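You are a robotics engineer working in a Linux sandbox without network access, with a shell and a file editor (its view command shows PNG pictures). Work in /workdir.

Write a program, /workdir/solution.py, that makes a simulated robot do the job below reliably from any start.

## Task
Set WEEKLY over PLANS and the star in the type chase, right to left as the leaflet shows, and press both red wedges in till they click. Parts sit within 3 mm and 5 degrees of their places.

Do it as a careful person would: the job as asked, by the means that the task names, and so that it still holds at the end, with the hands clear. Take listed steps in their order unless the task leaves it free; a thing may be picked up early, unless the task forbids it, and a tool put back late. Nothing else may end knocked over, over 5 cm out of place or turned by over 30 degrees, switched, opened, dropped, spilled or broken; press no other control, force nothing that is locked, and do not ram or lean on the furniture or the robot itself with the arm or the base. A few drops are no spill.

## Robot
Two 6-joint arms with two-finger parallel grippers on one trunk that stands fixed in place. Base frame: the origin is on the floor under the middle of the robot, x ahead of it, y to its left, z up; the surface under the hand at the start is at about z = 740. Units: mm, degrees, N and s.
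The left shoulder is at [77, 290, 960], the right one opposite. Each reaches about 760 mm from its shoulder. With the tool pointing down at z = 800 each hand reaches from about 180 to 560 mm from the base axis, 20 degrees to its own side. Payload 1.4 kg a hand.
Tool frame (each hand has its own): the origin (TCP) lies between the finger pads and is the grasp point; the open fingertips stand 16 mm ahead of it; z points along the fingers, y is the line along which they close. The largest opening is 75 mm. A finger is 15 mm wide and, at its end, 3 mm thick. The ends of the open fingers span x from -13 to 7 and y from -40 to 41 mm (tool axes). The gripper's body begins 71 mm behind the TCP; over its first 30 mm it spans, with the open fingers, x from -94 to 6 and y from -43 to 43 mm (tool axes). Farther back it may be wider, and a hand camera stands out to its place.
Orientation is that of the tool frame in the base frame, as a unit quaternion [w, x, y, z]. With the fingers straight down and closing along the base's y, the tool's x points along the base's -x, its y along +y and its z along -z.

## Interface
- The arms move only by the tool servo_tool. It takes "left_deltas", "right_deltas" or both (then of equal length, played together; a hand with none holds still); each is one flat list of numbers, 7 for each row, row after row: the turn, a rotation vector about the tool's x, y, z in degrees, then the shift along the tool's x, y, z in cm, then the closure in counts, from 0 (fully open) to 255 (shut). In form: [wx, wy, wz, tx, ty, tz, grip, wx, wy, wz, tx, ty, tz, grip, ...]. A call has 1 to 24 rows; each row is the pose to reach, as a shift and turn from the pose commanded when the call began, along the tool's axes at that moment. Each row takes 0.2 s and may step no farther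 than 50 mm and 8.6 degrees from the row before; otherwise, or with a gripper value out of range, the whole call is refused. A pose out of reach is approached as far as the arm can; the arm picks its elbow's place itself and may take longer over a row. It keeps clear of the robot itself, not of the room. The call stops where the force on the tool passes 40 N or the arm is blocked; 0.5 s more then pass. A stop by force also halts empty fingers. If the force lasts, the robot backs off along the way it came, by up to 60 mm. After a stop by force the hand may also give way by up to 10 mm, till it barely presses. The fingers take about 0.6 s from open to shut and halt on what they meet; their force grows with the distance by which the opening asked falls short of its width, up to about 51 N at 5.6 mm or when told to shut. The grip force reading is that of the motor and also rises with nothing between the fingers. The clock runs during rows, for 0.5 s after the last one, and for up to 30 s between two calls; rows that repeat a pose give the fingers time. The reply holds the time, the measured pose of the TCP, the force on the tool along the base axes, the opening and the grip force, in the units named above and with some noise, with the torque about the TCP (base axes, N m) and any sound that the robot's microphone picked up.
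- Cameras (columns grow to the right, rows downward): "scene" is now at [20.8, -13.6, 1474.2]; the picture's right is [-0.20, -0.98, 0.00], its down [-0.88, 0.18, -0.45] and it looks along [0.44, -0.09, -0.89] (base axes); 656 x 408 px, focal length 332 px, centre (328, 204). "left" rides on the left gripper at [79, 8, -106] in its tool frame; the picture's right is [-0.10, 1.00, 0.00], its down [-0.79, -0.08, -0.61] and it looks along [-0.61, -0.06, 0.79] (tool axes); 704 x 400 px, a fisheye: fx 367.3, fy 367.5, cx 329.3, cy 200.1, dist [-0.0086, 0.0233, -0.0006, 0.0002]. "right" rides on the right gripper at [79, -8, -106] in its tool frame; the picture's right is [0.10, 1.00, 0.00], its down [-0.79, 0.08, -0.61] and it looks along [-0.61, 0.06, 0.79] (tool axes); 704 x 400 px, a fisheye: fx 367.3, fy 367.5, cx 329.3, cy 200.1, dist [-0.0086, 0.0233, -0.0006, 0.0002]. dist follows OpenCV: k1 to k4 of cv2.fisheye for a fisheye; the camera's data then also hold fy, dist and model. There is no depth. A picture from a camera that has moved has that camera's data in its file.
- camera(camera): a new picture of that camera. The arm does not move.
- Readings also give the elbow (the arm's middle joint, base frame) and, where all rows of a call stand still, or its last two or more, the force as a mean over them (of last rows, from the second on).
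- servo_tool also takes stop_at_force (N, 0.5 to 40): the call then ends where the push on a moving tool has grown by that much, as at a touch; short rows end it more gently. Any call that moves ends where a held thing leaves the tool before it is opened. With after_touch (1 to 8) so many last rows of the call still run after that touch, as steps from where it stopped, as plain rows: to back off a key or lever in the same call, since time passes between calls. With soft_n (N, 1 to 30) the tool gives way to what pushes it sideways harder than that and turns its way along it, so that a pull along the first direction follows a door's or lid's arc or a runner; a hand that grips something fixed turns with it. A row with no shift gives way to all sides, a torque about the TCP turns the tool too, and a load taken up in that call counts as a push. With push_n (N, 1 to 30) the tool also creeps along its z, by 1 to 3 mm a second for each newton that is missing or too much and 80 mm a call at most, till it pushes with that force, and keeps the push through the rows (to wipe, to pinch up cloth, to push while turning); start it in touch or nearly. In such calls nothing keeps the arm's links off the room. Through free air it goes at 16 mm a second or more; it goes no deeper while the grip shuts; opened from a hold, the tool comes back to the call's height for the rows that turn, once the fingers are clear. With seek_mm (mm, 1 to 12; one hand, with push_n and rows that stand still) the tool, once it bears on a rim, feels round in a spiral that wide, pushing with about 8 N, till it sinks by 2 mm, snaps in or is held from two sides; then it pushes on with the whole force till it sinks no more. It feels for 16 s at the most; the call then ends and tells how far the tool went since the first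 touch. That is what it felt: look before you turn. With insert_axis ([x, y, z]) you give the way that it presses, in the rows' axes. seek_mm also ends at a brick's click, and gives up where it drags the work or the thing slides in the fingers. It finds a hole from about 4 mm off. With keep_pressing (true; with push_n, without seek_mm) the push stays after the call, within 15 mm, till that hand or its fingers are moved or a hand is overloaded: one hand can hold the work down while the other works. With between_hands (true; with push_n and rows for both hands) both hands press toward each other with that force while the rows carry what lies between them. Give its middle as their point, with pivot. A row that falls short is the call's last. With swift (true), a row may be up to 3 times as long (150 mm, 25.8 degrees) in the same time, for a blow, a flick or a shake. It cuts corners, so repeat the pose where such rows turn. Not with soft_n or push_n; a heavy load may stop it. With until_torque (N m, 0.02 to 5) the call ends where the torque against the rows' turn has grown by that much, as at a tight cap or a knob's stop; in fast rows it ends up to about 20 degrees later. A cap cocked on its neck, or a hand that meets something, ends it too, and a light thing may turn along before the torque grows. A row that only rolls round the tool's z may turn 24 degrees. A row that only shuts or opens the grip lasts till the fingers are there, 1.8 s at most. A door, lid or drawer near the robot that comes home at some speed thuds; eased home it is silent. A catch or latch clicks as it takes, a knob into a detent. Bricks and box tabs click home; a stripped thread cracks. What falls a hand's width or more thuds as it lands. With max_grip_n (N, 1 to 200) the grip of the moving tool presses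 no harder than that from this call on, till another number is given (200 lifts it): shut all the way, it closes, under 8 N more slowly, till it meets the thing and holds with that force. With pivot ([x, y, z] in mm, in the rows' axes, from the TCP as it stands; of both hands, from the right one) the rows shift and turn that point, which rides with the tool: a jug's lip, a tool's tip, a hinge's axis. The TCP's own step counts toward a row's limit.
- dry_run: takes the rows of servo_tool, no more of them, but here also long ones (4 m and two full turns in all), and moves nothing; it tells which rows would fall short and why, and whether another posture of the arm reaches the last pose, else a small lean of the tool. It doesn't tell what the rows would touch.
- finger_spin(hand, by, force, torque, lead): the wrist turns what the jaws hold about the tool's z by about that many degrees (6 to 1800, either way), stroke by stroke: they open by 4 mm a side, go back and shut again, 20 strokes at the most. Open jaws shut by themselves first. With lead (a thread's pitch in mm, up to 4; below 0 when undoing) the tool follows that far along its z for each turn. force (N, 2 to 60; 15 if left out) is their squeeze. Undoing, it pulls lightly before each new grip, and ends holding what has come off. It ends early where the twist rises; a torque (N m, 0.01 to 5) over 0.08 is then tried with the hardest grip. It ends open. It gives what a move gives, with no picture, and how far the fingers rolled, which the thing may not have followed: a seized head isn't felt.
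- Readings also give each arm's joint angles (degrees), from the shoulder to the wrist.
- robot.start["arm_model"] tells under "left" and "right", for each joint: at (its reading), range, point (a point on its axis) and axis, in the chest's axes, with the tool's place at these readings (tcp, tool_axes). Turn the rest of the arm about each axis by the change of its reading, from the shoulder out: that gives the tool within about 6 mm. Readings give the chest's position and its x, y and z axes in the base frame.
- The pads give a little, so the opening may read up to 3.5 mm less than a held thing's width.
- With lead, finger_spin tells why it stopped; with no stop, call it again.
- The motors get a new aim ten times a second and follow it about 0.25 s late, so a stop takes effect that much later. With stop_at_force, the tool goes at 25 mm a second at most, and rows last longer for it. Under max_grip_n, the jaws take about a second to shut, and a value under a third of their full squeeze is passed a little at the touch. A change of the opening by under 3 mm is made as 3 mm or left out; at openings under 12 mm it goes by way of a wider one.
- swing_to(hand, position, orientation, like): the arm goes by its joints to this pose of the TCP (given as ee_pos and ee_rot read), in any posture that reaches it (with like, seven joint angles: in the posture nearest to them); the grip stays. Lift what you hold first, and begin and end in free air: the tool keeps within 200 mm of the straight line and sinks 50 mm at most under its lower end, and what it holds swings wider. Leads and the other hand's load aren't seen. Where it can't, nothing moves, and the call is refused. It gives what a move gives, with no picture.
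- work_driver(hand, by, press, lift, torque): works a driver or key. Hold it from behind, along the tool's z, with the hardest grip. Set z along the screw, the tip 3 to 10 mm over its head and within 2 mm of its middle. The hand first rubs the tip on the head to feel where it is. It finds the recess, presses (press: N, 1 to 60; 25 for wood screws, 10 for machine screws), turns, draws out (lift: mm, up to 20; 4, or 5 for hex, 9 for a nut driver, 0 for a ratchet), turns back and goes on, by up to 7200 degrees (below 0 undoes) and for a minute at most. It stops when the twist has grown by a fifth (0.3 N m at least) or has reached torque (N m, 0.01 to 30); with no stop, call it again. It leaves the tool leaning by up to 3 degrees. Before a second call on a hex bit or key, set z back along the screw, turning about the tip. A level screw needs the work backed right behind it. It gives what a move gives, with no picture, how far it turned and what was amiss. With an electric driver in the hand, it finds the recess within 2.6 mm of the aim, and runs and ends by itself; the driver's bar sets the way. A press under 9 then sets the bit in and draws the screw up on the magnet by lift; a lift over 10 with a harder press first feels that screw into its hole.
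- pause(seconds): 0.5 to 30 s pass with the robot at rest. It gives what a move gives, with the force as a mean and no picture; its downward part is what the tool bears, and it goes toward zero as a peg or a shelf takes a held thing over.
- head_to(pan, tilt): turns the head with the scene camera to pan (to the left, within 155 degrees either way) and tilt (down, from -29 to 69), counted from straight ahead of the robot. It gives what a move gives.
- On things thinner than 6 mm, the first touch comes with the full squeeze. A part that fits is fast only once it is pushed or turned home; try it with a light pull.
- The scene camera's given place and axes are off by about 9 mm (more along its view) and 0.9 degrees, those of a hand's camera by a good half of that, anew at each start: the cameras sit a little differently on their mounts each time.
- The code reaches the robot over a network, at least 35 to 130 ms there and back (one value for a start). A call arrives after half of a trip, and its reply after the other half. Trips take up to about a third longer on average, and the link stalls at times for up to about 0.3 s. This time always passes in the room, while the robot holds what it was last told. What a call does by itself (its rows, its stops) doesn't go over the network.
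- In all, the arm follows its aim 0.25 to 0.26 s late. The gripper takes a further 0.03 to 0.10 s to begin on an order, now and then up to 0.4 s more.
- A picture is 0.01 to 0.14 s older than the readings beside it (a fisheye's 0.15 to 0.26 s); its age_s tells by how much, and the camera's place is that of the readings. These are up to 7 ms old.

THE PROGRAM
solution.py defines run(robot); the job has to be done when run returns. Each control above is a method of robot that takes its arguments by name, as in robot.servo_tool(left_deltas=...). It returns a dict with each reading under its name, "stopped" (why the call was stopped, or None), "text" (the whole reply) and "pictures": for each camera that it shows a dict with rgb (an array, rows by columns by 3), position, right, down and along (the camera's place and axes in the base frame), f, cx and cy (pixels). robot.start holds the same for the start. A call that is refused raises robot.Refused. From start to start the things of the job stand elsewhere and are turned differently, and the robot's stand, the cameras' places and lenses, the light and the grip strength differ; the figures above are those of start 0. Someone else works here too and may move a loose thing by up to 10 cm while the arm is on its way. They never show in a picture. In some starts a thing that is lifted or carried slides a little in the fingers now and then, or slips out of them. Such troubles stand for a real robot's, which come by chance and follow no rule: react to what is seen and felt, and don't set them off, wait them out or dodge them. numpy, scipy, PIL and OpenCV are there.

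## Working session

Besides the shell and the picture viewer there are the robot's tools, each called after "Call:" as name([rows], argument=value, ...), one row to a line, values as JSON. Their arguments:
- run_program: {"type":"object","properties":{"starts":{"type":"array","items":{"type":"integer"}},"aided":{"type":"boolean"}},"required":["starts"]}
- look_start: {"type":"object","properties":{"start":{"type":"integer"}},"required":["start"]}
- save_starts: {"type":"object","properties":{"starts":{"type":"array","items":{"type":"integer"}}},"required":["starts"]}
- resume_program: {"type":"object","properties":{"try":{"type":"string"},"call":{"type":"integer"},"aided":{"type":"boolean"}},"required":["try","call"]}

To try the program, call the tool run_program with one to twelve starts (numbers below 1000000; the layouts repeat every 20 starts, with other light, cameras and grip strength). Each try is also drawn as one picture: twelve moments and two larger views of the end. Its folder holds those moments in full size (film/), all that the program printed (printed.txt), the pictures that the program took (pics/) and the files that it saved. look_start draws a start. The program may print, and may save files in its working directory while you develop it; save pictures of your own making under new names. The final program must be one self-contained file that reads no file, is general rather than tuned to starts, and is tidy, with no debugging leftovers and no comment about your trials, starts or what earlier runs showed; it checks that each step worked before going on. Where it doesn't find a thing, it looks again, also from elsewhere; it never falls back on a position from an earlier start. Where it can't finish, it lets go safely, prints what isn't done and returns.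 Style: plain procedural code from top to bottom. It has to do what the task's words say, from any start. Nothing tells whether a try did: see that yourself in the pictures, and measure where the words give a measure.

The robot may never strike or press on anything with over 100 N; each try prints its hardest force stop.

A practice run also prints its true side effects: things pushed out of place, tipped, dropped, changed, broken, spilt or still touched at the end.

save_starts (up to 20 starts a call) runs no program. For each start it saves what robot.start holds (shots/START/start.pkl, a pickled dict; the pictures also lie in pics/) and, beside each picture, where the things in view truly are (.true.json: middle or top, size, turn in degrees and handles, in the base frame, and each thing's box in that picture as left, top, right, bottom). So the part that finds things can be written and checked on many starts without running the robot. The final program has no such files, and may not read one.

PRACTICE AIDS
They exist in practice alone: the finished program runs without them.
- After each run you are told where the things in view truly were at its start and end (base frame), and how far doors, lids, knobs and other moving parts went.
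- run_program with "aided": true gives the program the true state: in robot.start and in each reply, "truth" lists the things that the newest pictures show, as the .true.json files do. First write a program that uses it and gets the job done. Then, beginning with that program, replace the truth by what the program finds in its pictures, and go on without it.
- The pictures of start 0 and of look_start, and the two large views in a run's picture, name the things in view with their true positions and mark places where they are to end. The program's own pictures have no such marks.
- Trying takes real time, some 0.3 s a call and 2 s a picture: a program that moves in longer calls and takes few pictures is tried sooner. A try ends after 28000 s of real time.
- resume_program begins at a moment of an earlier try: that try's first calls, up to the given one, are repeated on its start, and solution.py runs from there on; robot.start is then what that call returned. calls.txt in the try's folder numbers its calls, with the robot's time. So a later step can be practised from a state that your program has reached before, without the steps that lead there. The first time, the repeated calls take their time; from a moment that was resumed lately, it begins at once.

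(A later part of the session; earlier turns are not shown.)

```bash
cd /workdir && ls && wc -l src/*.py && cat runs/035_start328/notes.txt | tail -120
```

```text
dev
pics
runs
shots
solution.py
src
start0
v
    69 src/dbg.py
    10 src/mkfinal.py
   309 src/p1.py
   338 src/p2.py
   243 src/p3.py
   377 src/p4.py
   200 src/p5.py
   544 src/p6.py
    69 src/x1.py
    22 src/x10.py
    30 src/x2.py
    43 src/x3.py
    45 src/x4.py
    25 src/x5.py
     2 src/x6.py
    24 src/x7.py
    24 src/x8.py
    24 src/x9.py
  2398 total
 634.9 #325 p62 chase 0.75 132.15 [-0.2 -0.3  0.4  2.9 -2.5 -0.5]
 639.6 #328 p62 over [ 0.  -0.4  0.  -1.8  0.7 -1.8]
 641.4 #329 p62 dip [-8.2 -0.1 -0.  -6.3  1.3  8.4] [0.6, -1.4, 6.6]
 644.8 #330 p62 home [ 0.2 -0.3  0.1 -8.3  1.3  0.5] 7.91 [-7.0, -3.8, 4.5]
 647.0 #331 p62 slide [ 0.1 -0.2  0.1  0.5  0.4  2. ] [10.8, 1.2, 2.0]
 652.0 #335 p63 chase 0.75 129.61 [-0.2  0.1 -0.1 -1.9  0.4  1.5]
 652.0 #335 p63 RESULT A 0.73 [ 0.1  0.5  0.5 -1.9 -0.1  0.5] 0.78 [ 0.4  0.3  0.5 -1.2  0.   1.6] 
 652.0 #335 p63 ===== N  left 3.67 [   0.3   -0.6 -113.4  506.1  239.8  757.3] lean 23.96 None
 665.4 #340 p64 sight 0.57 [ 0.   0.8 -0.1 -0.4 -0.4  0.8] 
 670.2 #343 p64 down [ 0.1  0.   0.  -0.9  1.2 -0.6]
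 671.6 #344 p64 grip 22.80 [ 0.1  0.  -0.2 -1.1  1.  -0.4]
 679.1 #348 p65 inhand 0.35 [-0.  -0.4 -0.1  0.1 -0.8 -0.6] 0.35 [-0.  -0.4 -0.1  0.1 -0.8 -0.6] 
 679.1 #348 p65 chase 0.87 109.78 [ 0.   0.2  0.   0.4  1.6 -1.6]
 682.9 #350 p65 over [-0.1  0.2 -0.   0.1 -0.9 -0.9]
 684.6 #351 p65 dip [ 9.  -1.   0.2 -2.6  2.6  9.1] [0.1, -0.6, 7.3]
 688.0 #352 p65 home [ 0.1 -0.8 -0.1 -2.7 -1.1  0.1] 8.94 [-4.5, 4.5, 5.5]
 690.2 #353 p65 slide [ 0.  -0.5  0.1  3.2 -0.8  0.1] [8.0, -5.2, 1.7]
 695.2 #357 p66 chase 0.84 156.72 [ 0.   0.3  0.1 -1.2 -0.9  0.5]
 695.2 #357 p66 RESULT N 0.55 [ 0.2  0.7 -0.3 -0.6 -0.1  0.8] 0.62 [-0.4  0.5 -0.   1.  -0.2  2.2] 
 695.2 #357 p66 ===== S  right 10.44 [  -0.2    0.1  -12.5  594.8 -302.9  758.1] lean 0.19 [   0.     0.   180.   552.  -224.   757.5]
 709.8 #363 p67 sight 0.63 [-0.5  0.3  0.1  0.5  0.3 -0.7] 
 715.8 #367 p67 down [ 0.2  0.7  0.1 -0.7 -0.2  1. ]
 717.2 #368 p67 grip 16.80 [ 0.1  0.9 -0.   0.3  0.6  0.9]
 733.1 #374 p67 put [ 0.3 -0.1  0.2  0.6 -2.9  0. ]
 738.3 #378 p68 ===== S  right 2.81 [   0.2   -0.5  179.7  555.5 -226.3  758.8] lean 11.88 None
 744.5 #381 p69 sight 0.67 [ 0.3  1.  -0.2 -0.   0.3  0.4] 
 755.1 #389 p69 down [-0.2 -0.4 -0.2 -1.8  0.9 -1.3]
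 756.5 #390 p69 grip 22.80 [-0.2 -0.4 -0.1 -1.7  0.3 -1.3]
 761.5 #393 p70 inhand 0.56 [-0.   0.7  0.   0.5  0.1 -0.3] 0.58 [-0.   0.6  0.   0.1  0.1 -0.7] 
 761.5 #393 p70 chase 0.68 77.46 [ 0.   0.   0.1  3.  -1.3 -0.2]
 771.1 #400 p70 over [-0.  -0.1 -0.1 -1.6  1.4 -1.5]
 772.9 #401 p70 dip [-7.9 -0.5 -0.1 -5.4  2.2  7.1] [-2.7, -0.5, 7.9]
 776.3 #402 p70 home [ 0.2 -0.7  0.2 -7.   1.4 -0.8] 7.92 [-6.9, -5.5, 5.2]
 778.5 #403 p70 slide [ 0.2 -0.4  0.   1.1  0.9  0.4] [10.8, 0.9, 2.1]
 783.3 #407 p71 chase 0.74 128.87 [-0.2 -0.3 -0.1 -2.5  0.7  1.4]
 783.3 #407 p71 RESULT S 0.70 [-0.4  0.1  0.1 -0.9 -0.  -0. ] 0.74 [-2.5  1.4  1.  -1.2 -0.4 -0.2] 
 783.3 #407 p71 ===== *  left 3.03 [   0.4   -0.6 -140.6  581.8  148.8  757.6] lean 24.15 None
 798.6 #413 p72 sight 0.71 [-0.5 -0.  -0.1  1.7 -0.3  1.8] 
 804.8 #417 p72 down [ 0.5  0.7  0.   1.1  0.5 -0.8]
 806.1 #418 p72 grip 22.80 [ 0.7  0.5  0.   0.7 -0.3 -0.9]
 811.9 #421 p73 inhand 0.49 [ 0.   0.4 -0.1  0.1 -0.7 -0.2] 0.52 [-0.   0.3 -0.1  0.7 -0.7  0.2] 
 811.9 #421 p73 chase 0.77 90.62 [-0.   0.1 -0.1  1.   2.2 -0.9]
 818.0 #425 p73 over [-1.   0.5  0.1  1.7  0.5 -1. ]
 819.8 #426 p73 dip [ 8.1 -0.9  0.4 -2.9 -0.4  8.7] [-1.2, 1.4, 6.3]
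 823.2 #427 p73 home [-0.1 -0.8 -0.1 -3.  -1.7  0.3] 8.46 [-6.1, 5.5, 5.4]
 825.4 #428 p73 slide [-0.  -0.7  0.1  4.4 -1.9  0.6] [7.5, -3.4, 1.2]
 830.6 #432 p74 chase 0.91 125.71 [0.1 0.3 0.1 0.1 0.2 0.5]
 830.6 #432 p74 RESULT * 0.78 [ 0.2 -0.1 -0.1 -0.6 -0.3  0.7] 0.82 [-0.1 -0.5  0.1  0.6 -0.5  1.7] 
 833.2 #434 p75 chase 0.69 121.45 [ 0.1 -0.3 -0.2  0.9 -1.2 -1.2]
 833.2 #434 p75 RESULT W 0.69 [ 0.   0.5  0.3 -0.3  0.2  0.1] 0.74 [ 0.6  1.   0.3 -0.3  0.2  0.3] 
 833.2 #434 p75 RESULT E 0.61 [ 1.  -0.1  0.3  0.  -0.2  0.4] 0.78 [ 7.6 -0.7 -0.4  0.4  0.8  1.1] 
 833.2 #434 p75 RESULT E 0.60 [ 0.9  0.1  0.2  0.  -0.3  0.2] 0.77 [ 4.4  4.2  0.6 -0.4  0.1  1.5] 
 833.2 #434 p75 RESULT K 0.67 [-0.5 -0.   0.2 -0.   0.   0.2] 0.69 [-0.3 -0.2  0.2  1.9 -0.5  3.1] 
 833.2 #434 p75 RESULT L 0.58 [-0.2  0.2 -0.3 -1.6 -0.2  0.2] 0.64 [ 6.6  6.  -0.9 -0.9  0.6  3.2] 
 833.2 #434 p75 RESULT Y 0.65 [-0.3 -0.2  0.4 -2.  -0.2  0.2] 0.73 [ 4.7 -0.6 -2.4 -0.7  0.4  1.7] 
 837.7 #436 p76 inspect wedge left [(0.64, [0, 0, 1], 17, 0.0), (0.64, [0, 0, 1], 17, 0.0), (0.5, [0, 0, 1], 85, 0.0), (0.5, [0, 0, 1], 85, 0.0)]
 837.7 #436 p76 ===== wedge  left 5.33 [  0.2   0.1 179.  424.2 293.4 755.7] lean 29.89 None
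 841.2 #438 p77 sight 0.60 [ 0.3 -0.3 -0.4 -1.   0.9 -1.1] 
 848.3 #443 p77 down [-0.3 -0.3 -0.1  0.2  0.5  1.2]
 849.9 #444 p77 grip 22.80 [-0.1 -0.3  0.   0.2  0.4  1.1]
 856.8 #448 p78 inhand 0.70 [ 0.  -0.2 -0.  -0.5 -0.7 -0.2] 0.70 [ 0.  -0.2 -0.  -0.5 -0.7 -0.2] 
 856.8 #448 p78 chase 0.85 109.86 [-0.1  0.2  0.3 -0.6  0.8  1.3]
 864.2 #453 p78 over [-0.3  0.4  0.   1.3 -0.3  1.3]
 866.0 #454 p78 dip [ 8.8 -0.5  0.   1.9  3.2  6.9] [1.6, 0.2, 7.0]
 869.4 #455 p78 home [ 0.1 -0.   0.2  0.7 -0.7 -1. ] 7.99 [-5.4, 4.8, 4.4]
 871.0 #456 p78 press 12 [-0.   0.3 -0.2  2.7 -0.   2.1] [3.4, -2.3, 13.6]
 871.0 #457 p78 !! servo_tool stopped in row 5 (left hand): the arm was blocked; the commanded pose is now the measured one ['heard: snap', 'stopped in row 5 (left hand): the arm was blocked; the commanded pose is now the measured one']
 873.1 #457 p78 press 17 [ 0.1  0.  -0.1  1.3 -0.1  1.6] [-1.4, 1.4, 4.0]
 876.5 #459 p78 opened [-0.6  0.3 -0.2  2.   3.3  1.1] [0.5, 0.7, 5.3]
 885.3 #465 p79 chase 0.74 117.09 [ 0.2 -0.3 -0.1  0.7 -2.1 -1.6]
 885.3 #465 p79 RESULT P 0.55 [-0.3  0.  -0.  -1.8 -0.3  0. ] 0.56 [-4.4  2.3 -3.2 -1.  -1.1  0.5] 
 885.3 #465 p79 RESULT L 0.71 [ 0.   0.2 -0.1 -0.4 -0.1  0.2] 0.76 [-0.4  4.   0.1 -0.7 -0.   1.6] 
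 885.3 #465 p79 RESULT A 0.63 [-0.3  0.4  0.  -1.  -0.1  0.3] 0.68 [ 0.1  1.7 -0.2  0.2  0.2  3. ] 
 885.3 #465 p79 RESULT N 0.70 [ 0.   0.2  0.1 -0.9 -0.2  0.3] 0.77 [-0.9 -0.6  0.5  1.6  0.1  3.9] 
 885.3 #465 p79 RESULT S 0.67 [-0.6  0.1 -0.  -0.9 -0.1 -0. ] 0.69 [-2.5  0.1 -0.2 -0.8 -0.4  0.1] 
 885.3 #465 p79 RESULT * 0.86 [-0.3  0.1  0.1 -0.9 -0.6 -0.1] 0.86 [-0.9 -0.3  0.2  0.6 -0.6  1.5] 
 889.5 #467 p80 inspect wedge left [(0.61, [0, 0, 1], -29, 0.0), (0.61, [0, 0, 1], -29, 0.0), (0.53, [0, 0, 1], 49, 0.0), (0.53, [0, 0, 1], 49, 0.0)]
 889.5 #467 p80 ===== wedge  right 3.57 [  -0.1    0.1 -115.7  418.1  127.7  755.6] lean 24.01 None
 905.2 #473 p81 sight 0.51 [ 0.1 -0.  -0.5  0.6  1.7  0.7] 
 918.7 #483 p81 down [-1.8 -1.3  0.2 -7.9 -2.  -4.3]
 926.7 #488 p82 survey right [397.9  32.3 950.6] 18.20 blank T R M wedge
 938.8 #492 p83 inspect wedge left [(0.67, [0, 0, 1], 32, 0.0), (0.67, [0, 0, 1], 32, 0.0), (0.57, [0, 0, 1], -24, 0.0), (0.57, [0, 0, 1], -24, 0.0)]
 938.8 #492 p83 ===== wedge  left 4.10 [ -0.    0.1  61.7 418.1 127.5 755.8] lean 30.08 None
 945.5 #495 p84 sight 0.52 [ 0.3 -0.4 -0.1  0.5 -0.   0.7] 
 950.0 #498 p84 down [ 0.2  0.4 -0.5 -0.5 -0.1 -0.8]
 951.4 #499 p84 grip 22.80 [ 0.2  0.4 -0.5 -0.4  0.2 -0.8]
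 958.6 #503 p85 inhand 0.47 [ 0.  -0.  -0.  -0.6 -0.7 -0. ] 0.63 [-0.  -0.  -0.  -2.5 -0.8 -1.4] 
 958.6 #503 p85 chase 0.67 74.02 [ 0.   0.1 -0.1 -0.9  1.1  1.4]
 968.7 #510 p85 over [ 0.2  0.3  0.1 -0.3 -0.1  1.1]
 970.5 #511 p85 dip [ 9.1  0.  -0.3 -0.2  3.2  6.9] [2.5, -1.2, 6.8]
 973.9 #512 p85 home [ 0.2  0.   0.2 -1.  -0.9 -1.2] 8.06 [-5.4, 4.4, 4.6]
 975.5 #513 p85 press 12 [ 0.1  0.4  0.   1.6 -0.3  2.8] [1.6, -1.1, 13.0]
 975.5 #514 p85 !! servo_tool stopped in row 5 (left hand): the arm was blocked; the commanded pose is now the measured one ['stopped in row 5 (left hand): the arm was blocked; the commanded pose is now the measured one']
 977.6 #514 p85 press 17 [ 0.1 -0.  -0.1 -0.5 -0.5  1.3] [-1.0, -0.2, 3.5]
 987.0 #521 p86 chase 0.75 123.16 [ 0.2 -0.2  0.1  1.1 -0.7 -1.1]
 987.0 #521 p86 RESULT * 0.82 [-0.3  0.  -0.4 -1.3 -0.6  0.2] 0.83 [-0.8 -0.2 -0.6  0.3 -0.5  1.9] 
 989.8 #523 p87 inhand 0.73 [-0. -0.  0. -0.  0. -0.] 0.73 [-0. -0.  0. -0.  0. -0.] 
 989.8 #523 p87 chase 0.69 72.48 [-0.2  0.1 -0.1 -0.9 -0.3  0.9]
1001.0 #531 p87 over [ 0.5  0.3 -0.  -0.7 -0.8 -0.8]
1002.8 #532 p87 dip [-8.7  0.2 -0.1 -0.4 -1.2  6.9] [2.9, -4.9, 8.8]
1006.2 #533 p87 home [-0.1  0.4 -0.2 -1.3  0.2  0.2] 6.71 [2.2, -2.4, 2.7]
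1007.8 #534 p87 press 12 [-0.2  0.2  0.3  2.  -0.1  2.4] [-0.2, 0.1, 11.8]
1007.8 #535 p87 !! servo_tool stopped in row 5 (left hand): the arm was blocked; the commanded pose is now the measured one ['heard: snap', 'stopped in row 5 (left hand): the arm was blocked; the commanded pose is now the measured one']
1009.9 #535 p87 press 17 [-0.  -0.6  0.2 -0.8 -0.3  2. ] [-1.3, 1.2, 3.3]
1013.2 #537 p87 opened [-0.1  1.1  0.3  6.1 -0.3  1.7] [-5.0, 3.6, 3.2]
1021.8 #543 p88 chase 0.67 111.32 [ 0.1 -0.1  0.1  0.8  0.7 -0.7]
1021.8 #543 p88 RESULT W 0.70 [0.2 0.4 0.3 0.1 0.2 0.2] 0.70 [0.4 0.6 0.4 0.2 0.1 0.5] 
1021.8 #543 p88 RESULT E 0.65 [ 1.1  0.1 -0.   0.3 -0.1  0.4] 0.76 [ 1.8  5.9  1.2 -0.1 -0.5  2.7] 
1021.8 #543 p88 RESULT E 0.67 [ 0.7  0.1  0.3  0.5 -0.1  0.3] 0.75 [ 1.5  4.8  1.4  0.9 -0.6  3.1] 
1021.8 #543 p88 RESULT K 0.62 [-0.6  0.3  0.4  0.4  0.2  0.4] 0.69 [-0.   4.7  0.6  2.5 -0.7  4.8] 
1021.8 #543 p88 RESULT L 0.59 [-0.2  0.3 -0.2 -0.2 -0.   0.2] 0.68 [-0.1  3.3 -0.   0.4 -0.3  1.8] 
1021.8 #543 p88 RESULT Y 0.62 [-0.5 -0.1 -0.2 -0.4  0.1  0.2] 0.70 [ 4.1 -0.8 -3.6 -0.3  0.8  0.2] 
1021.8 #543 p88 RESULT P 0.59 [ 0.1  0.   0.  -1.7 -0.2  0. ] 0.66 [ 0.3  0.6  0.  -1.7 -0.1  0.2] 
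1021.8 #543 p88 RESULT L 0.66 [ 0.1  0.2 -0.1 -0.4 -0.2  0.3] 0.75 [ 0.3  3.4  0.  -0.4  0.   1.9] 
1021.8 #543 p88 RESULT A 0.66 [ 0.1  0.1  0.2 -0.8 -0.1  0.4] 0.72 [-0.1 -0.4  0.4  0.7  0.1  3. ] 
1021.8 #543 p88 RESULT N 0.71 [ 0.1  0.   0.3 -0.8 -0.4  0.2] 0.72 [-0.8 -0.5  0.5  0.6 -0.4  2.2] 
1021.8 #543 p88 RESULT S 0.69 [-0.1  0.1 -0.2 -0.9 -0.4  0. ] 0.71 [-2.   0.2 -0.9 -1.  -0.8 -0. ] 
1021.8 #543 p88 RESULT * 0.77 [ 0.1  0.1  0.2 -0.7 -0.6  0.3] 0.81 [-1.5  0.1  0.9  0.  -0.8  1.1] 
1021.8 #543 p88 RESULT wedge 0.65 [-0.  -0.   0.1 -3.   0.2 -0. ] 0.71 [-2.1  0.9  2.1 -0.9 -0.6  2. ] 
1021.8 #543 p88 RESULT wedge 0.81 [ 0.1 -0.  -0.2 -0.  -0.2  0.1] 0.85 [ 1.2 -0.1 -1.5  1.6  0.   1.8] 
```

```bash
cd /workdir && cat src/p5.py src/p6.py
```

```text
# ---------------------------------------------------------------- planning a move

FINGERTIP = np.array([(x, 0, 16 - back) for back in range(20) for x in (6, -8.5 - .85 * back)])
# Points on the hand: tool x, y, z, and by which share of the opening they move along y.
HAND_POINTS = np.array([(x, side * y, 16 - back, side / 2) for back in (0, 8, 17, 29, 44) for side in (-1, 1)
                        for x in np.linspace(-8.5 - .85 * back, 6, 3 + back // 9) for y in (0, 3 + .17 * back)]
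                       + [(x, side * y, z, side / 2) for x, z in ((-60, -37), (-76, -46), (-94, -52))
                          for side in (-1, 1) for y in (0, 12, 24)]
                       + [(x, y, -71, 0) for x in range(-94, 7, 20) for y in range(-43, 44, 17)]
                       + [(x, y, -88, 0) for x in (64, 84, 104) for y in (-22, 0, 22)])
ABOVE = 38  # from this height a grip or a setting is aimed
DETOUR = 7  # what it costs to put a part down on the way


def obstacles(skip=None):
    """The chase and all the parts but one, as boxes: their inverse poses and half sizes."""
    parts = [(part.name, part.pose) for part in S.parts if part is not skip] + set_parts()
    poses = [m for _, m in parts] + [raised(S.chase, -CHASE_HEIGHT / 2)]
    return inv(poses), np.array([half_size(name) for name, _ in parts] + [(*CHASE_HALF, CHASE_HEIGHT / 2)])


def crowding(m, opening, boxes):
    """How near the hand at pose m comes to the boxes: 0 is clear of them, infinite is in one."""
    points = HAND_POINTS[:, :3] + np.outer(HAND_POINTS[:, 3], [0, opening, 0])
    poses, halves = boxes[0] @ m, boxes[1]
    near = norm(poses[:, :3, 3], axis=1) < 125 + halves[:, 0]
    local = points @ poses[near, :3, :3].transpose(0, 2, 1) + poses[near, None, :3, 3]
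    room = (abs(local) - halves[near, None]).max(2).min(initial=9)
    return np.inf if room < -1.5 else max(0, 4 - room) ** 2 / 3


def opening_for(m, size, boxes):
    """The cost of taking a thing of that size at pose m, and how wide to open for it."""
    return min((crowding(m, size + spare, boxes) + cost, size + spare) for spare, cost in ((13, 0), (8, 1)))


def handling(hand, m, size, boxes):
    """What it costs to grip or let go at pose m; the more, the oftener a hand has already failed like that."""
    failed = [other for other, at in S.failures if apart(m, at) < 25 and np.trace(m[:3, :3].T @ at[:3, :3]) > 2.85]
    cost = strain(hand, m) + 2 * len(failed) ** 2 + 2 * failed.count(hand)
    return cost if cost == np.inf else cost + strain(hand, raised(m, ABOVE)) + opening_for(m, size, boxes)[0]


def upright(m):
    return m[2, 2] > .7


def size_between(name, grip):
    return abs(grip[:3, 1]) @ half_size(name) * 2


def level_grips(name, m):
    """The grips from above on a part that rests as in m: (cost, the tool's pose in the part's frame).

    Where a grip is fit for setting the part, the fingers do not stand out toward the letter before it.
    """
    grips = []
    for side in (side for side in TURNS if upright(m @ inv(side))):
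        half, ahead = abs(side[:3, :3]) @ half_size(name), round(side[0, 0]) * upright(side)
        for lean, (depth, cost) in itertools.product(range(-30, 31, 6), ((8.5 if name == WEDGE else 10, 0), (6, 4))):
            grip = DOWN @ turn(1, lean)
            tip = place(grip, FINGERTIP)
            z = half[2] - depth - tip[:, 2].min()
            xs = tip[tip[:, 2] + z < half[2] - 1.5 * (name != WEDGE), 0]
            x = -(xs.min() + xs.max()) / 2
            if ahead:
                x = ahead * min(ahead * x, half[0] - 2.5 - (ahead * xs).max())
            grips.append((cost + abs(lean) / 12, inv(side) @ shift(x, 0, z) @ grip))
    return grips


def tipping_grips(m):
    """The slanting grips by which a part that rests as in m can be turned toward face up."""
    grips = [(abs(abs(lean) - 40) / 4, inv(side) @ DOWN @ turn(1, lean) @ shift(1, 0, -14.5))
             for side in TURNS if upright(m @ inv(side)) for lean in (-45, -40, -35, -30, 30, 35, 40, 45)]
    return [(cost, grip) for cost, grip in grips if abs(grip[2, 1]) < .1 and (m[2, 2] < -.7 or grip[2, 2] < -.3)]


def setting_grips(name):
    """The grips on an upright part that close across its line."""
    return [(cost, grip) for cost, grip in level_grips(name, np.eye(4)) if abs(grip[1, 1]) > .9]


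def pressing(name, hand, m):
    """The cost of the posture that is commanded when a wedge is pressed home from pose m."""
    if name != WEDGE:
        return 0
    q = joints_for(hand, m)
    return min(8, cramp(hand, q + lean_for(hand, q, (0, 0, 20), [0, 0, -25])))


def ways_to_set(name, target, boxes):
    """The cheapest ways to hold a part while it is set at the target: (cost, hand, grip)."""
    ways = [(cost + handling(hand, target @ grip, 24, boxes) + crowding(target @ grip, 24, boxes)
             + pressing(name, hand, target @ grip), hand, grip) for cost, grip in setting_grips(name) for hand in SIDE]
    return sorted((way for way in ways if way[0] < 30), key=lambda way: way[0])[:40]


def direct_move(name, m, ways, boxes):
    """The cheapest move that takes a part from pose m right into its place."""
    move = SimpleNamespace(cost=np.inf)
    for cost, hand, grip in ways if upright(m) else []:
        for held in [m, m @ turn(2, 180)] if name in ('N', WEDGE) else [m]:
            total = cost + handling(hand, held @ grip, 24, boxes) if cost < move.cost else np.inf
            if total < move.cost:
                move = SimpleNamespace(cost=total, hand=hand, grip=grip, pose=held, rest=None)
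    return move


def still_to_do(name, m, ways, boxes):
    """What it will cost to get a part into its place once it rests at pose m."""
    if upright(m):
        return min(direct_move(name, m, ways[:14], boxes).cost, 2 * DETOUR + norm(m[:2, 3] - [380, 0]) / 40)
    tipping = [handling(hand, m @ grip, size_between(name, grip), boxes)
               for cost, grip in tipping_grips(m) if cost == 0 for hand in SIDE]
    return min(tipping) + 3 * DETOUR * (1 if m[2, 2] > -.7 else 2)


def letting_go(name, rest, hand, grip, boxes):
    """The cost of bringing a part to its resting pose, and the pose in which it is let go for that.

    Where the hand cannot lean so far, the part is let go on an edge, from which it settles by itself.
    """
    m = rest @ grip
    lean, options = np.degrees(np.arccos(np.clip(-m[2, 2], -1, 1))), [(np.inf, rest)]
    for tilt in [0] if lean < 36 else [lean - limit for limit in (45, 40, 35, 30) if 0 <= lean - limit < 26]:
        held = shift(*rest[:3, 3]) @ pose([*unit(np.cross(m[:3, 2], [0, 0, -1])) * tilt, 0, 0, 0])
        held = held @ shift(*-rest[:3, 3]) @ rest
        gap = place(held, solid(name))[:, 2].min() - rest[2, 3] + reach_down(name, rest)
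        held = raised(held, -gap) if tilt else rest
        cost = handling(hand, held @ grip, size_between(name, grip), boxes)
        options.append((cost + (tilt / (7 if name == WEDGE else 10)) ** 2, held))
    return min(options, key=lambda option: option[0])


def staged_move(part, ways, boxes, limit):
    """The cheapest move that puts a part down where, and so turned that, it is easier to go on with."""
    name, m = part.name, part.pose
    grips = level_grips(name, m) + ([] if upright(m) else tipping_grips(m))
    picks = [(cost + handling(hand, m @ grip, size_between(name, grip), boxes), hand, grip)
             for cost, grip in grips for hand in SIDE]
    picks = sorted((pick for pick in picks if pick[0] < 40), key=lambda pick: pick[0])
    sides = [side for side in SIDES_UP if side[2, :3] @ m[2, :3] > .7 or -.1 < side[2, 2] - m[2, 2] - .6 < .9]
    rests = [shift(x, y, z + reach_down(name, side)) @ turn(2, yaw) @ side
             for x, y, z in free_spots() for side in sides for yaw in range(0, 360, 30)]
    move = SimpleNamespace(cost=limit)
    for onward, rest in sorted(((DETOUR + still_to_do(name, rest, ways, boxes) + apart(rest, m) / 400, rest)
                                for rest in rests), key=lambda option: option[0]):
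        fitting = [pick for pick in picks if (rest @ pick[2])[2, 2] < -.35 and abs((rest @ pick[2])[2, 1]) < .1]
        for cost, hand, grip in fitting[:24]:
            if onward + cost < move.cost:
                last, held = letting_go(name, rest, hand, grip, boxes)
                if onward + cost + last < move.cost:
                    move = SimpleNamespace(cost=onward + cost + last, hand=hand, grip=grip, pose=m, rest=rest,
                                           let_go=held)
    return move


def plan(parts, target):
    """The best next move toward having one of the parts, which are all alike, at the target; or None."""
    moves = []
    for staged in False, True:
        for part in parts:
            boxes, limit = obstacles(part), min([move.cost for move in moves], default=np.inf)
            ways = ways_to_set(part.name, target, boxes)
            if ways and not staged:
                moves.append(direct_move(part.name, part.pose, ways, boxes))
            elif ways and limit > ways[0][0] + DETOUR + 1:
                moves.append(staged_move(part, ways, boxes, limit))
            else:
                continue
            moves[-1].part = part
    return min((move for move in moves if hasattr(move, 'hand')), key=lambda move: move.cost, default=None)


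def removal(part):
    """The cheapest move that only takes a part away from where it lies; or None."""
    if not part.sure:
        mark_askew(part)
    name, m, boxes = part.name, part.pose, obstacles(part)
    cost, hand, grip = min(((cost + handling(hand, m @ grip, size_between(name, grip), boxes)
                             + min(20, crowding(m @ grip, 24, boxes)), hand, grip)
                            for cost, grip in level_grips(name, m) for hand in SIDE), key=lambda way: way[0])
    return SimpleNamespace(cost=cost, hand=hand, grip=grip, pose=m, part=part, rest=None) if cost < np.inf else None


def reach_cost(chase):
    """How awkward the worst of the places is with the chase at this pose."""
    targets = [(name, chase @ slot(name, line, index)) for name, line, index in PLACES]
    return max(min(cost + strain(hand, m @ grip) + pressing(name, hand, m @ grip)
                   for cost, grip in setting_grips(name) for hand in SIDE) for name, m in targets)


def ground_cost(chase):
    """How much of a tray or the leaflet would be in the way of the chase at this pose."""
    rows, columns = np.nonzero(mapped(1) | mapped(2))
    cells = place(inv(chase), np.c_[MAP_X[columns], MAP_Y[rows], np.full(len(rows), TABLE)])
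    return (abs(cells[:, :2]) < np.add(CHASE_HALF, 6)).all(1).sum() / 8


# ---------------------------------------------------------------- taking a part and putting it down

def holding(hand, name, grip):
    width = S.arms[hand].width
    return width > 13 if name == ASKEW else -3.5 < width - size_between(name, grip) < 2


def relax(hand):
    """Takes the push off the hand."""
    glide(hand, [tool(hand)])


def withdraw(hand):
    here = tool(hand)
    glide(hand, [raised(here, 16), raised(here, max(ABOVE, CLEAR - here[2, 3]))], 8, hold=3)


def let_go(hand, opening):
    relax(hand)
    open_to(hand, opening, 3)
    withdraw(hand)


def sight_again(view, part, expected):
    """The part as this view shows it, if it is still about where it was expected."""
    view = without(view, known_near(expected[:3, 3]))
    if part.name == ASKEW:
        floor = expected[2, 3] - half_size(ASKEW)[2]
        poses = [rest_on(view, ASKEW, shift(*point - expected[:3, 3]) @ expected, floor) for point, _ in blobs(view)]
        return min((m for m in poses if apart(m, expected) < 20), key=lambda m: apart(m, expected), default=None)
    if part.name != WEDGE and upright(expected):
        found = read_letter(view, expected[:3, 3])
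        if found and found.name == 'N' and found.pose[:2, 0] @ expected[:2, 0] < 0:
            found.pose = found.pose @ turn(2, 180)
    else:
        found = best(fit_part(view, part.name, shift(x, y, 0) @ expected)
                     for x, y in itertools.product((0, -3, 3, -6, 6), repeat=2))
    if found and found.name == part.name and found.share > .2:
        found = fit_part(view, part.name, found.pose, (1, 1, 5, 4, 4, 2.5), (3, 2, 2))
        change = twist(inv(expected) @ found.pose)
        note('sight', found.share, change, truth_of(part.name, found.pose))
        if norm(change[:3]) < 12 and norm(change[3:]) < 12:
            return found.pose


def close_on(hand, goal, size, opening):
    """Lowers the open fingers round a thing of that size and shuts them, unless they meet something on the way."""
    S.arms[hand].grip = grip_count(opening)
    glide(hand, [raised(goal, 17)])
    settle(hand, raised(goal, 17), (1.5, 2, (opening - size) / 8, 3))
    if glide(hand, [goal], 6):
        settle(hand, goal, (1.2, 1.5, 1.3, 1.5), 3)
    note('down', twist(inv(goal) @ tool(hand)))
    if S.arms[hand].lost or norm((tool(hand) - goal)[:3, 3]) > 4.5:
        return False
    open_to(hand, 0, 3)
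    return True


def pick(move):
    """Takes the part as planned; where it is not as it was seen, notes what is there instead."""
    hand, part, grip, arm = move.hand, move.part, move.grip, S.arms[move.hand]
    size = size_between(part.name, grip)
    arm.grip = grip_count(size + 24)
    go(hand, raised(move.pose @ grip, ABOVE))
    view = look(hand)
    m = sight_again(view, part, move.pose)
    forget(part)
    take_stock(view)
    S.trail = move.pose[:2, 3]
    if m is None:
        note('not there')
        return False
    S.parts = [other for other in S.parts if apart(other.pose, m) > 14]
    cost, opening = opening_for(m @ grip, size, obstacles())
    if cost > move.cost + 8 or strain(hand, m @ grip) == np.inf:
        part.pose = m
        S.parts.append(part)
        note('crowded', cost)
        return False
    if not close_on(hand, m @ grip, size, opening):
        let_go(hand, opening)
        return False
    miss = twist(inv(m @ grip) @ tool(hand))
    move.grip = grip @ shift(miss[3], 0, miss[5]) @ turn(1, miss[1])
    note('grip', arm.width, miss)
    if not holding(hand, part.name, grip):
        let_go(hand, max(opening, arm.width + 8))
        return False
    arm.stopped_at = None
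    return True


def carry(hand, name, grip, goal):
    """Takes the held part to the goal; returns whether it is still held as it was."""
    arm = S.arms[hand]
    go(hand, goal @ grip)
    if holding(hand, name, grip):
        return True
    S.trail = (tool(hand) if arm.stopped_at is None else arm.stopped_at)[:2, 3]
    note('dropped', arm.width, S.trail, truth_of(name, tool(hand)))
    if arm.width > 5:
        put_down_anywhere(hand, name)
    else:
        survey_chase()
    return False


def grip_seen(view, name, grip):
    """The grip on an upright part as the view shows it; the part may have slid in the fingers."""
    held = view.tool @ inv(grip)
    if name == WEDGE:  # all that shows of it is where the red ends
        red = np.clip(colour_ratios(cv2.GaussianBlur(view.rgb, (0, 0), .7))[1], .3, .9)
< truncated lines 314-414 >
...survey_chase():
    """After a mishap, takes a fresh look at the chase and at what lies loose on it."""
    hand = hand_at_work()
    S.arms[hand].grip, S.mishap = 0, True
    take_stock(view_chase(hand))


def place_in_line(name, line, index):
    """Where the part is to go in the chase's frame: against the letter before it; a wedge in the middle of its gap."""
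    behind = 0
    if index:
        before, m = S.set[line, index - 1]
        behind = min(0, m[0, 3] - slot(before, line, index - 1)[0, 3])
    return shift(behind / 2 if name == WEDGE else behind, 0, 0) @ slot(name, line, index)


def lower_in(hand, name, grip, target, side):
    """Dips one edge of the held part into the channel, lays it against the wall and rights it, pushing down.

    Returns the last stage (pose, force) if the part is then down on the channel's floor.
    """
    half = half_size(name)

    def stage(across, height, tilt, against=0, down=0, yaw=0, gap=-.5 if name == WEDGE else 7):
        edge = target @ shift(-gap, side * (half[1] + across), CHANNEL_DEPTH - half[2] + height) @ turn(2, yaw)
        return (edge @ turn(0, -side * tilt) @ shift(0, -side * half[1], half[2]) @ grip,
                target[:3, :3] @ [0, side * against, -down])

    def offset():
        return (inv(target) @ tool(hand) @ inv(grip))[:3, 3]

    above, beside = (stage(-4, height, 9, gap=7)[0] for height in (19, 5))  # well clear of the letter before it
    over, dipped, seated = stage(-4, 4, 9), stage(-4, -3, 9, 0, 3.5), stage(0, -10, 0, 0, 5)
    glide(hand, [above])
    settle(hand, above, (2, 2.5, 2.5, 2.5), 2)
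    if not glide(hand, [beside], 5) or tool(hand)[2, 3] > beside[2, 3] + 5:
        note('blocked', twist(inv(beside) @ tool(hand)))
        return None
    if name == WEDGE:
        glide(hand, [over[0]], 3)
    settle(hand, over[0], (.7, 1.8, 1.5, 2.5), 3)
    note('over', twist(inv(over[0]) @ tool(hand)))
    if not bear(hand, [over, dipped], foot_of(grip), 4) or offset()[2] > 16:
        return None
    on_rim = offset()[2]
    note('dip', twist(inv(target) @ tool(hand) @ inv(grip)), S.reply[hand + '_ft_force'])
    laying = [dipped, stage(0, -3.5, 9, 6.5, 2.2), stage(0, -5, 5, 6, 3), stage(0, -10, 1, 3, 5)]
    rocking = [seated] + [stage(0, -10, 0, against, 6, yaw)
                          for against, yaw in ((1, 2.5), (1, -2.5), (-2, -2.5), (-2, 2.5))]
    for stages, depth in (laying, 2.5), (rocking, 4.5):
        moved = bear(hand, stages + [seated], foot_of(grip))
        note('home' if stages is laying else 'wiggled', twist(inv(target) @ tool(hand) @ inv(grip)), on_rim - offset()[2], S.reply[hand + '_ft_force'])
        if not moved or abs(offset()[1]) > 5:
            return None
        if offset()[2] < max(depth, on_rim - 6.5):
            return seated


def foot_of(grip):
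    """The point, in the tool's axes, at which a held part bears on the channel."""
    return place(inv(grip), [0, 0, -6])


def press_home(hand, grip, last, locked):
    """Presses the held wedge down, harder and harder, till it has clicked, and lets go of it without pulling.

    So many wedges were locked before this one was lowered; it may have clicked on the way down.
    """
    down = -S.chase[:3, 2]
    for _ in range(3):
        for force in 12, 17, 22, 27, 32, 36:
            stage = last[0], down * force
            moved = bear(hand, [last, stage], foot_of(grip))
            last = stage
            note('press', force, twist(inv(last[0]) @ tool(hand)), S.reply[hand + '_ft_force'])
            if S.locked > locked or not moved:
                break
        if S.locked <= locked:
            return False
        eased = last[0], down * 5
        bear(hand, [last, eased], foot_of(grip))
        last = eased
        open_to(hand, 40, 3)
        note('opened', twist(inv(last[0]) @ tool(hand)), S.reply[hand + '_ft_force'])
        if S.locked > locked:
            withdraw(hand)
            return True
        open_to(hand, 0, 3)
    return False


def set_in(move, line, index):
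    """Sets the held part in its place; returns whether it was let go there."""
    hand, name, grip, side = move.hand, move.part.name, move.grip, None
    for attempt in range(4):
        if attempt:
            view = view_chase(hand, name, grip)
            if index and not confirm(view, line, index - 1, name, grip):
                break
        if not carry(hand, name, grip, raised(S.chase @ shift(-4, 0, 0) @ place_in_line(name, line, index), ABOVE)):
            return False
        view = look(hand)
        grip = grip_seen(view, name, grip)
        view.extra = [(name, view.tool @ inv(grip))]
        if not follow_chase(view, [(name, view.tool @ inv(grip))]) and not attempt:
            continue
        target = S.chase @ place_in_line(name, line, index)
        if strain(hand, target @ grip) + crowding(target @ grip, 24, obstacles()) == np.inf:
            note('bad grip', twist(grip))
            break
        side = min((line, -line), key=lambda s: strain(hand, target @ turn(0, -s * 9) @ grip) + 3 * (s == side))
        locked = S.locked
        last = lower_in(hand, name, grip, target, side)
        if not last and S.locked > locked:
            last = tool(hand), np.zeros(3)
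        S.trail = target[:2, 3]
        if last and name != WEDGE:
            home = S.chase @ slot(name, line, index) @ grip
            bear(hand, [last] + [(home, S.chase[:3, :3] @ [push, 0, -1.5]) for push in (3, 6)], foot_of(grip))
            note('slide', twist(inv(home @ inv(grip)) @ tool(hand) @ inv(grip)), S.reply[hand + '_ft_force'])
            let_go(hand, 40)
            return True
        if last and press_home(hand, grip, last, locked):
            return True
        relax(hand)
        withdraw(hand)
    S.failures.append((hand, S.chase @ slot(name, line, index) @ move.grip))
    put_down_anywhere(hand, name)
    survey_chase()
    return False


def seen_in_place(view, name, line, index):
    """The part's pose in the chase's frame, if the view shows it down in its channel and near its place."""
    home = slot(name, line, index)
    others = [(other, S.chase @ m) for key, (other, m) in S.set.items() if key != (line, index)]
    covers = [(other, m) for other, m in others
              if norm(m[:3, 3] - view.camera[:3, 3]) < norm((S.chase @ home)[:3, 3] - view.camera[:3, 3])]
    seated = best(fit_part(view, name, S.chase @ shift(x, 0, 0) @ home, (1, 1, 1, 3, .5, .6), (4, 3, 2, 2), covers,
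                           S.chase) for x in (2, 0, -2, -5))
    free = best(fit_part(view, name, shift(0, 0, z) @ seated.pose, (5, 5, 5, 3, 3, 3), (5, 3, 2, 2), covers, S.chase)
                for z in (0, 4, 9))
    note('RESULT', name, seated.share, twist(inv(S.chase @ home) @ seated.pose), free.share, twist(inv(S.chase @ home) @ free.pose), truth_in_chase(name, home))
    view.extra = getattr(view, 'extra', []) + [(name, seated.pose)]
    off, m = twist(inv(S.chase @ home) @ free.pose), inv(S.chase) @ seated.pose
    askew = name != WEDGE and free.share > 1.5 * seated.share and (norm(off[:3]) > 8 or norm(off[4:]) > 5)
    if seated.share > .28 and not askew and m[0, 3] > home[0, 3] - (4 if name == WEDGE else 2.8 if index == 5 else 7):
        return m


def confirm(view, line, index, *held):
    """Checks a part that has been set, if need be in a second view; one that is amiss counts as loose again."""
    name = S.set[line, index][0]
    m = seen_in_place(view, name, line, index)
    if m is None:
        view = view_chase(view.hand, *held, roll=45, middle=slot(name, line, index)[:3, 3] * .8)
        m = seen_in_place(view, name, line, index)
    if m is None:
        del S.set[line, index]
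        S.trail, S.mishap = (S.chase @ slot(name, line, index))[:2, 3], True
        take_stock(view)
    else:
        S.set[line, index] = name, m
    return m is not None


# ---------------------------------------------------------------- the job

def bring_into_reach():
    """Where a place is too near the robot, slides the empty chase a little way along the table by its middle bar."""
    if reach_cost(S.chase) < 4.5:
        return
    goals = [shift(*turn(2, way)[:3, 0] * distance) @ S.chase for way in range(0, 360, 45) for distance in (24, 34)]
    goal = min([S.chase] + goals, key=lambda m: reach_cost(m) + ground_cost(m) + apart(m, S.chase) / 30)
    grips = [shift(0, 0, 9) @ turn(2, yaw) @ DOWN for yaw in (0, 180)]
    hand, grip = min(itertools.product(SIDE, grips), key=lambda way: strain(way[0], S.chase @ way[1]))
    for _ in range(3):
        view_chase(hand)
        way = (goal - S.chase)[:3, 3] * [1, 1, 0]
        note('slide chase', way, reach_cost(S.chase))
        if not 9 < norm(way) < 42 or strain(hand, S.chase @ grip) == np.inf:
            return
        S.arms[hand].grip = grip_count(46)
        go(hand, raised(S.chase @ grip, ABOVE))
        follow_chase(look(hand))
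        if close_on(hand, S.chase @ grip, 30, 46) and 23 < S.arms[hand].width < 30:
            start = tool(hand)
            last = start, np.zeros(3)
            for force in np.arange(0, 16, 1.5):
                stage = shift(*way) @ start, unit(way) * force
                moved = bear(hand, [last, stage], (0, 0, 12), 4)
                last = stage
                note('drag', force, twist(inv(start) @ tool(hand)), S.reply[hand + '_ft_force'])
                if not moved or apart(start, tool(hand)) > norm(way) - 5:
                    break
            S.chase = shift(*(tool(hand) - start)[:2, 3], 0) @ S.chase
        let_go(hand, 46)
    view_chase(hand)


def loose(name):
    return [part for part in S.parts if part.name == name]


def all_found():
    names = [name for name, _, _ in PLACES]
    return all(len(loose(name)) >= names.count(name) for name in names)


def strays():
    """The loose parts that lie on the chase or askew, those toward the open ends of the lines first."""
    parts = [part for part in S.parts
             if part.name == ASKEW or off_chase(part.pose[:3, 3]) < 4 and (part.sure or S.mishap)]
    return sorted(parts, key=lambda part: (inv(S.chase) @ part.pose)[0, 3])


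def next_parts(name):
    """The parts to go on with: strays, or else the loose parts of that name whose poses are known."""
    return strays() or [part for part in loose(name) if part.sure]


def find(name):
    """Looks for the part in ever wider circles round where it was last; returns whether there is one to go on with."""
    centre = (400, 0) if S.trail is None else S.trail
    for radius in (0, 1e3) if S.trail is None else (0, 70, 160, 1e3):
        if radius:
            survey(lambda: loose(name) or strays(), centre, radius)
        blanks = loose(BLANK) if name != WEDGE and (radius > 70 or S.trail is None) else []
        blanks = sorted(blanks, key=lambda part: norm(part.pose[:2, 3] - centre) * (S.trail is not None) - part.score)
        for part in loose(name) + [part for part in blanks if norm(part.pose[:2, 3] - centre) < (radius or 1e3)]:
            if not next_parts(name) and any(part is other for other in S.parts):
                inspect(part, name)
        if next_parts(name):
            return True
    return False


def advance(name, line, index):
    """Makes one move toward having a part in its place."""
    if not (find(name) or find(name)):
        raise RuntimeError(f'the {name} is not to be found')
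    if strays():
        survey_chase()
    parts = next_parts(name)
    if not parts:
        return
    in_the_way = bool(strays()) and not (len(parts) == 1 and parts[0].name == name and parts[0].sure)
    move = removal(parts[0]) if in_the_way else plan(parts, S.chase @ slot(name, line, index))
    if move is None:
        note('no move', name, len(parts))
        S.trail = parts[0].pose[:2, 3]
        S.parts = [other for other in S.parts if all(apart(other.pose, part.pose) > 60 for part in parts)]
        return
    note('=====', name, move.part.name * in_the_way, move.hand, move.cost, twist(move.pose), 'lean', np.degrees(np.arccos(-(move.pose @ move.grip)[2, 2])), None if move.rest is None else twist(move.let_go))
    if not pick(move):
        S.failures.append((move.hand, move.pose @ move.grip))
    elif in_the_way:
        put_down_anywhere(move.hand, BLANK)
    elif move.rest is not None:
        put_down(move)
    elif set_in(move, line, index):
        S.set[line, index] = name, slot(name, line, index)
        if name != WEDGE:
            view = look(move.hand)
            confirm(view if follow_chase(view) else view_chase(move.hand), line, index)


def open_places():
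    return [(name, line, index) for name, line, index in PLACES if (line, index) not in S.set]


def check_line(line):
    """Checks a line's letters once more; from one that is amiss on, they have to be set anew."""
    view = view_chase(hand_at_work())
    for index in range(len(LINES[line])):
        if not confirm(view, line, index):
            S.set = {key: value for key, value in S.set.items() if key[0] != line or key[1] < index}
            survey_chase()
            return


def set_all():
    """Fills the places in their order: the letters of both lines, then the wedges."""
    moves = []
    while open_places():
        name, line, index = current = open_places()[0]
        if name == WEDGE and moves[-1:] != [current]:
            check_line(line)
        moves.append(current)
        if moves.count(current) > 24:
            raise RuntimeError(f'the {name} of {LINES[line]} could not be set')
        snap(name.replace('*', 'star') + str(line * 10 + line * index)) if moves.count(current) == 1 else 0
        if open_places()[0] == current:
            advance(name, line, index)
        if (line, index) in S.set:
            S.trail, S.failures, S.surveyed, S.mishap = None, [], [], False
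            S.parts = [part for part in S.parts if part.name != BLANK or part.share > .36]


def clear_hands():
    """Puts down whatever a hand still holds and takes both hands away."""
    for hand, arm in S.arms.items():
        try:
            if arm.grip == grip_count(0) and arm.width > 5:
                put_down_anywhere(hand, BLANK)
            park(hand)
        except (RuntimeError, S.robot.Refused) as error:
            print(f'The {hand} hand could not be cleared: {error}.')


def run(robot):
    try:
        start_up(robot)
        survey(all_found)
        bring_into_reach()
        set_all()
        view = view_chase(hand_at_work())
        for _, line, index in PLACES:
            confirm(view, line, index)
    except Exception as error:
        note('GAVE UP', traceback.format_exc())
        print(f'Stopped: {error}.')
    clear_hands()
    for name, line, _ in open_places():
        print(f'Not done: the {name} of {LINES[line]} is not seen in its place.')
    if S.locked < len(LINES):
        print(f'Not done: {S.locked} of the {len(LINES)} wedges are locked.')
    elif not open_places():
        print('Both lines are set and locked.')
```

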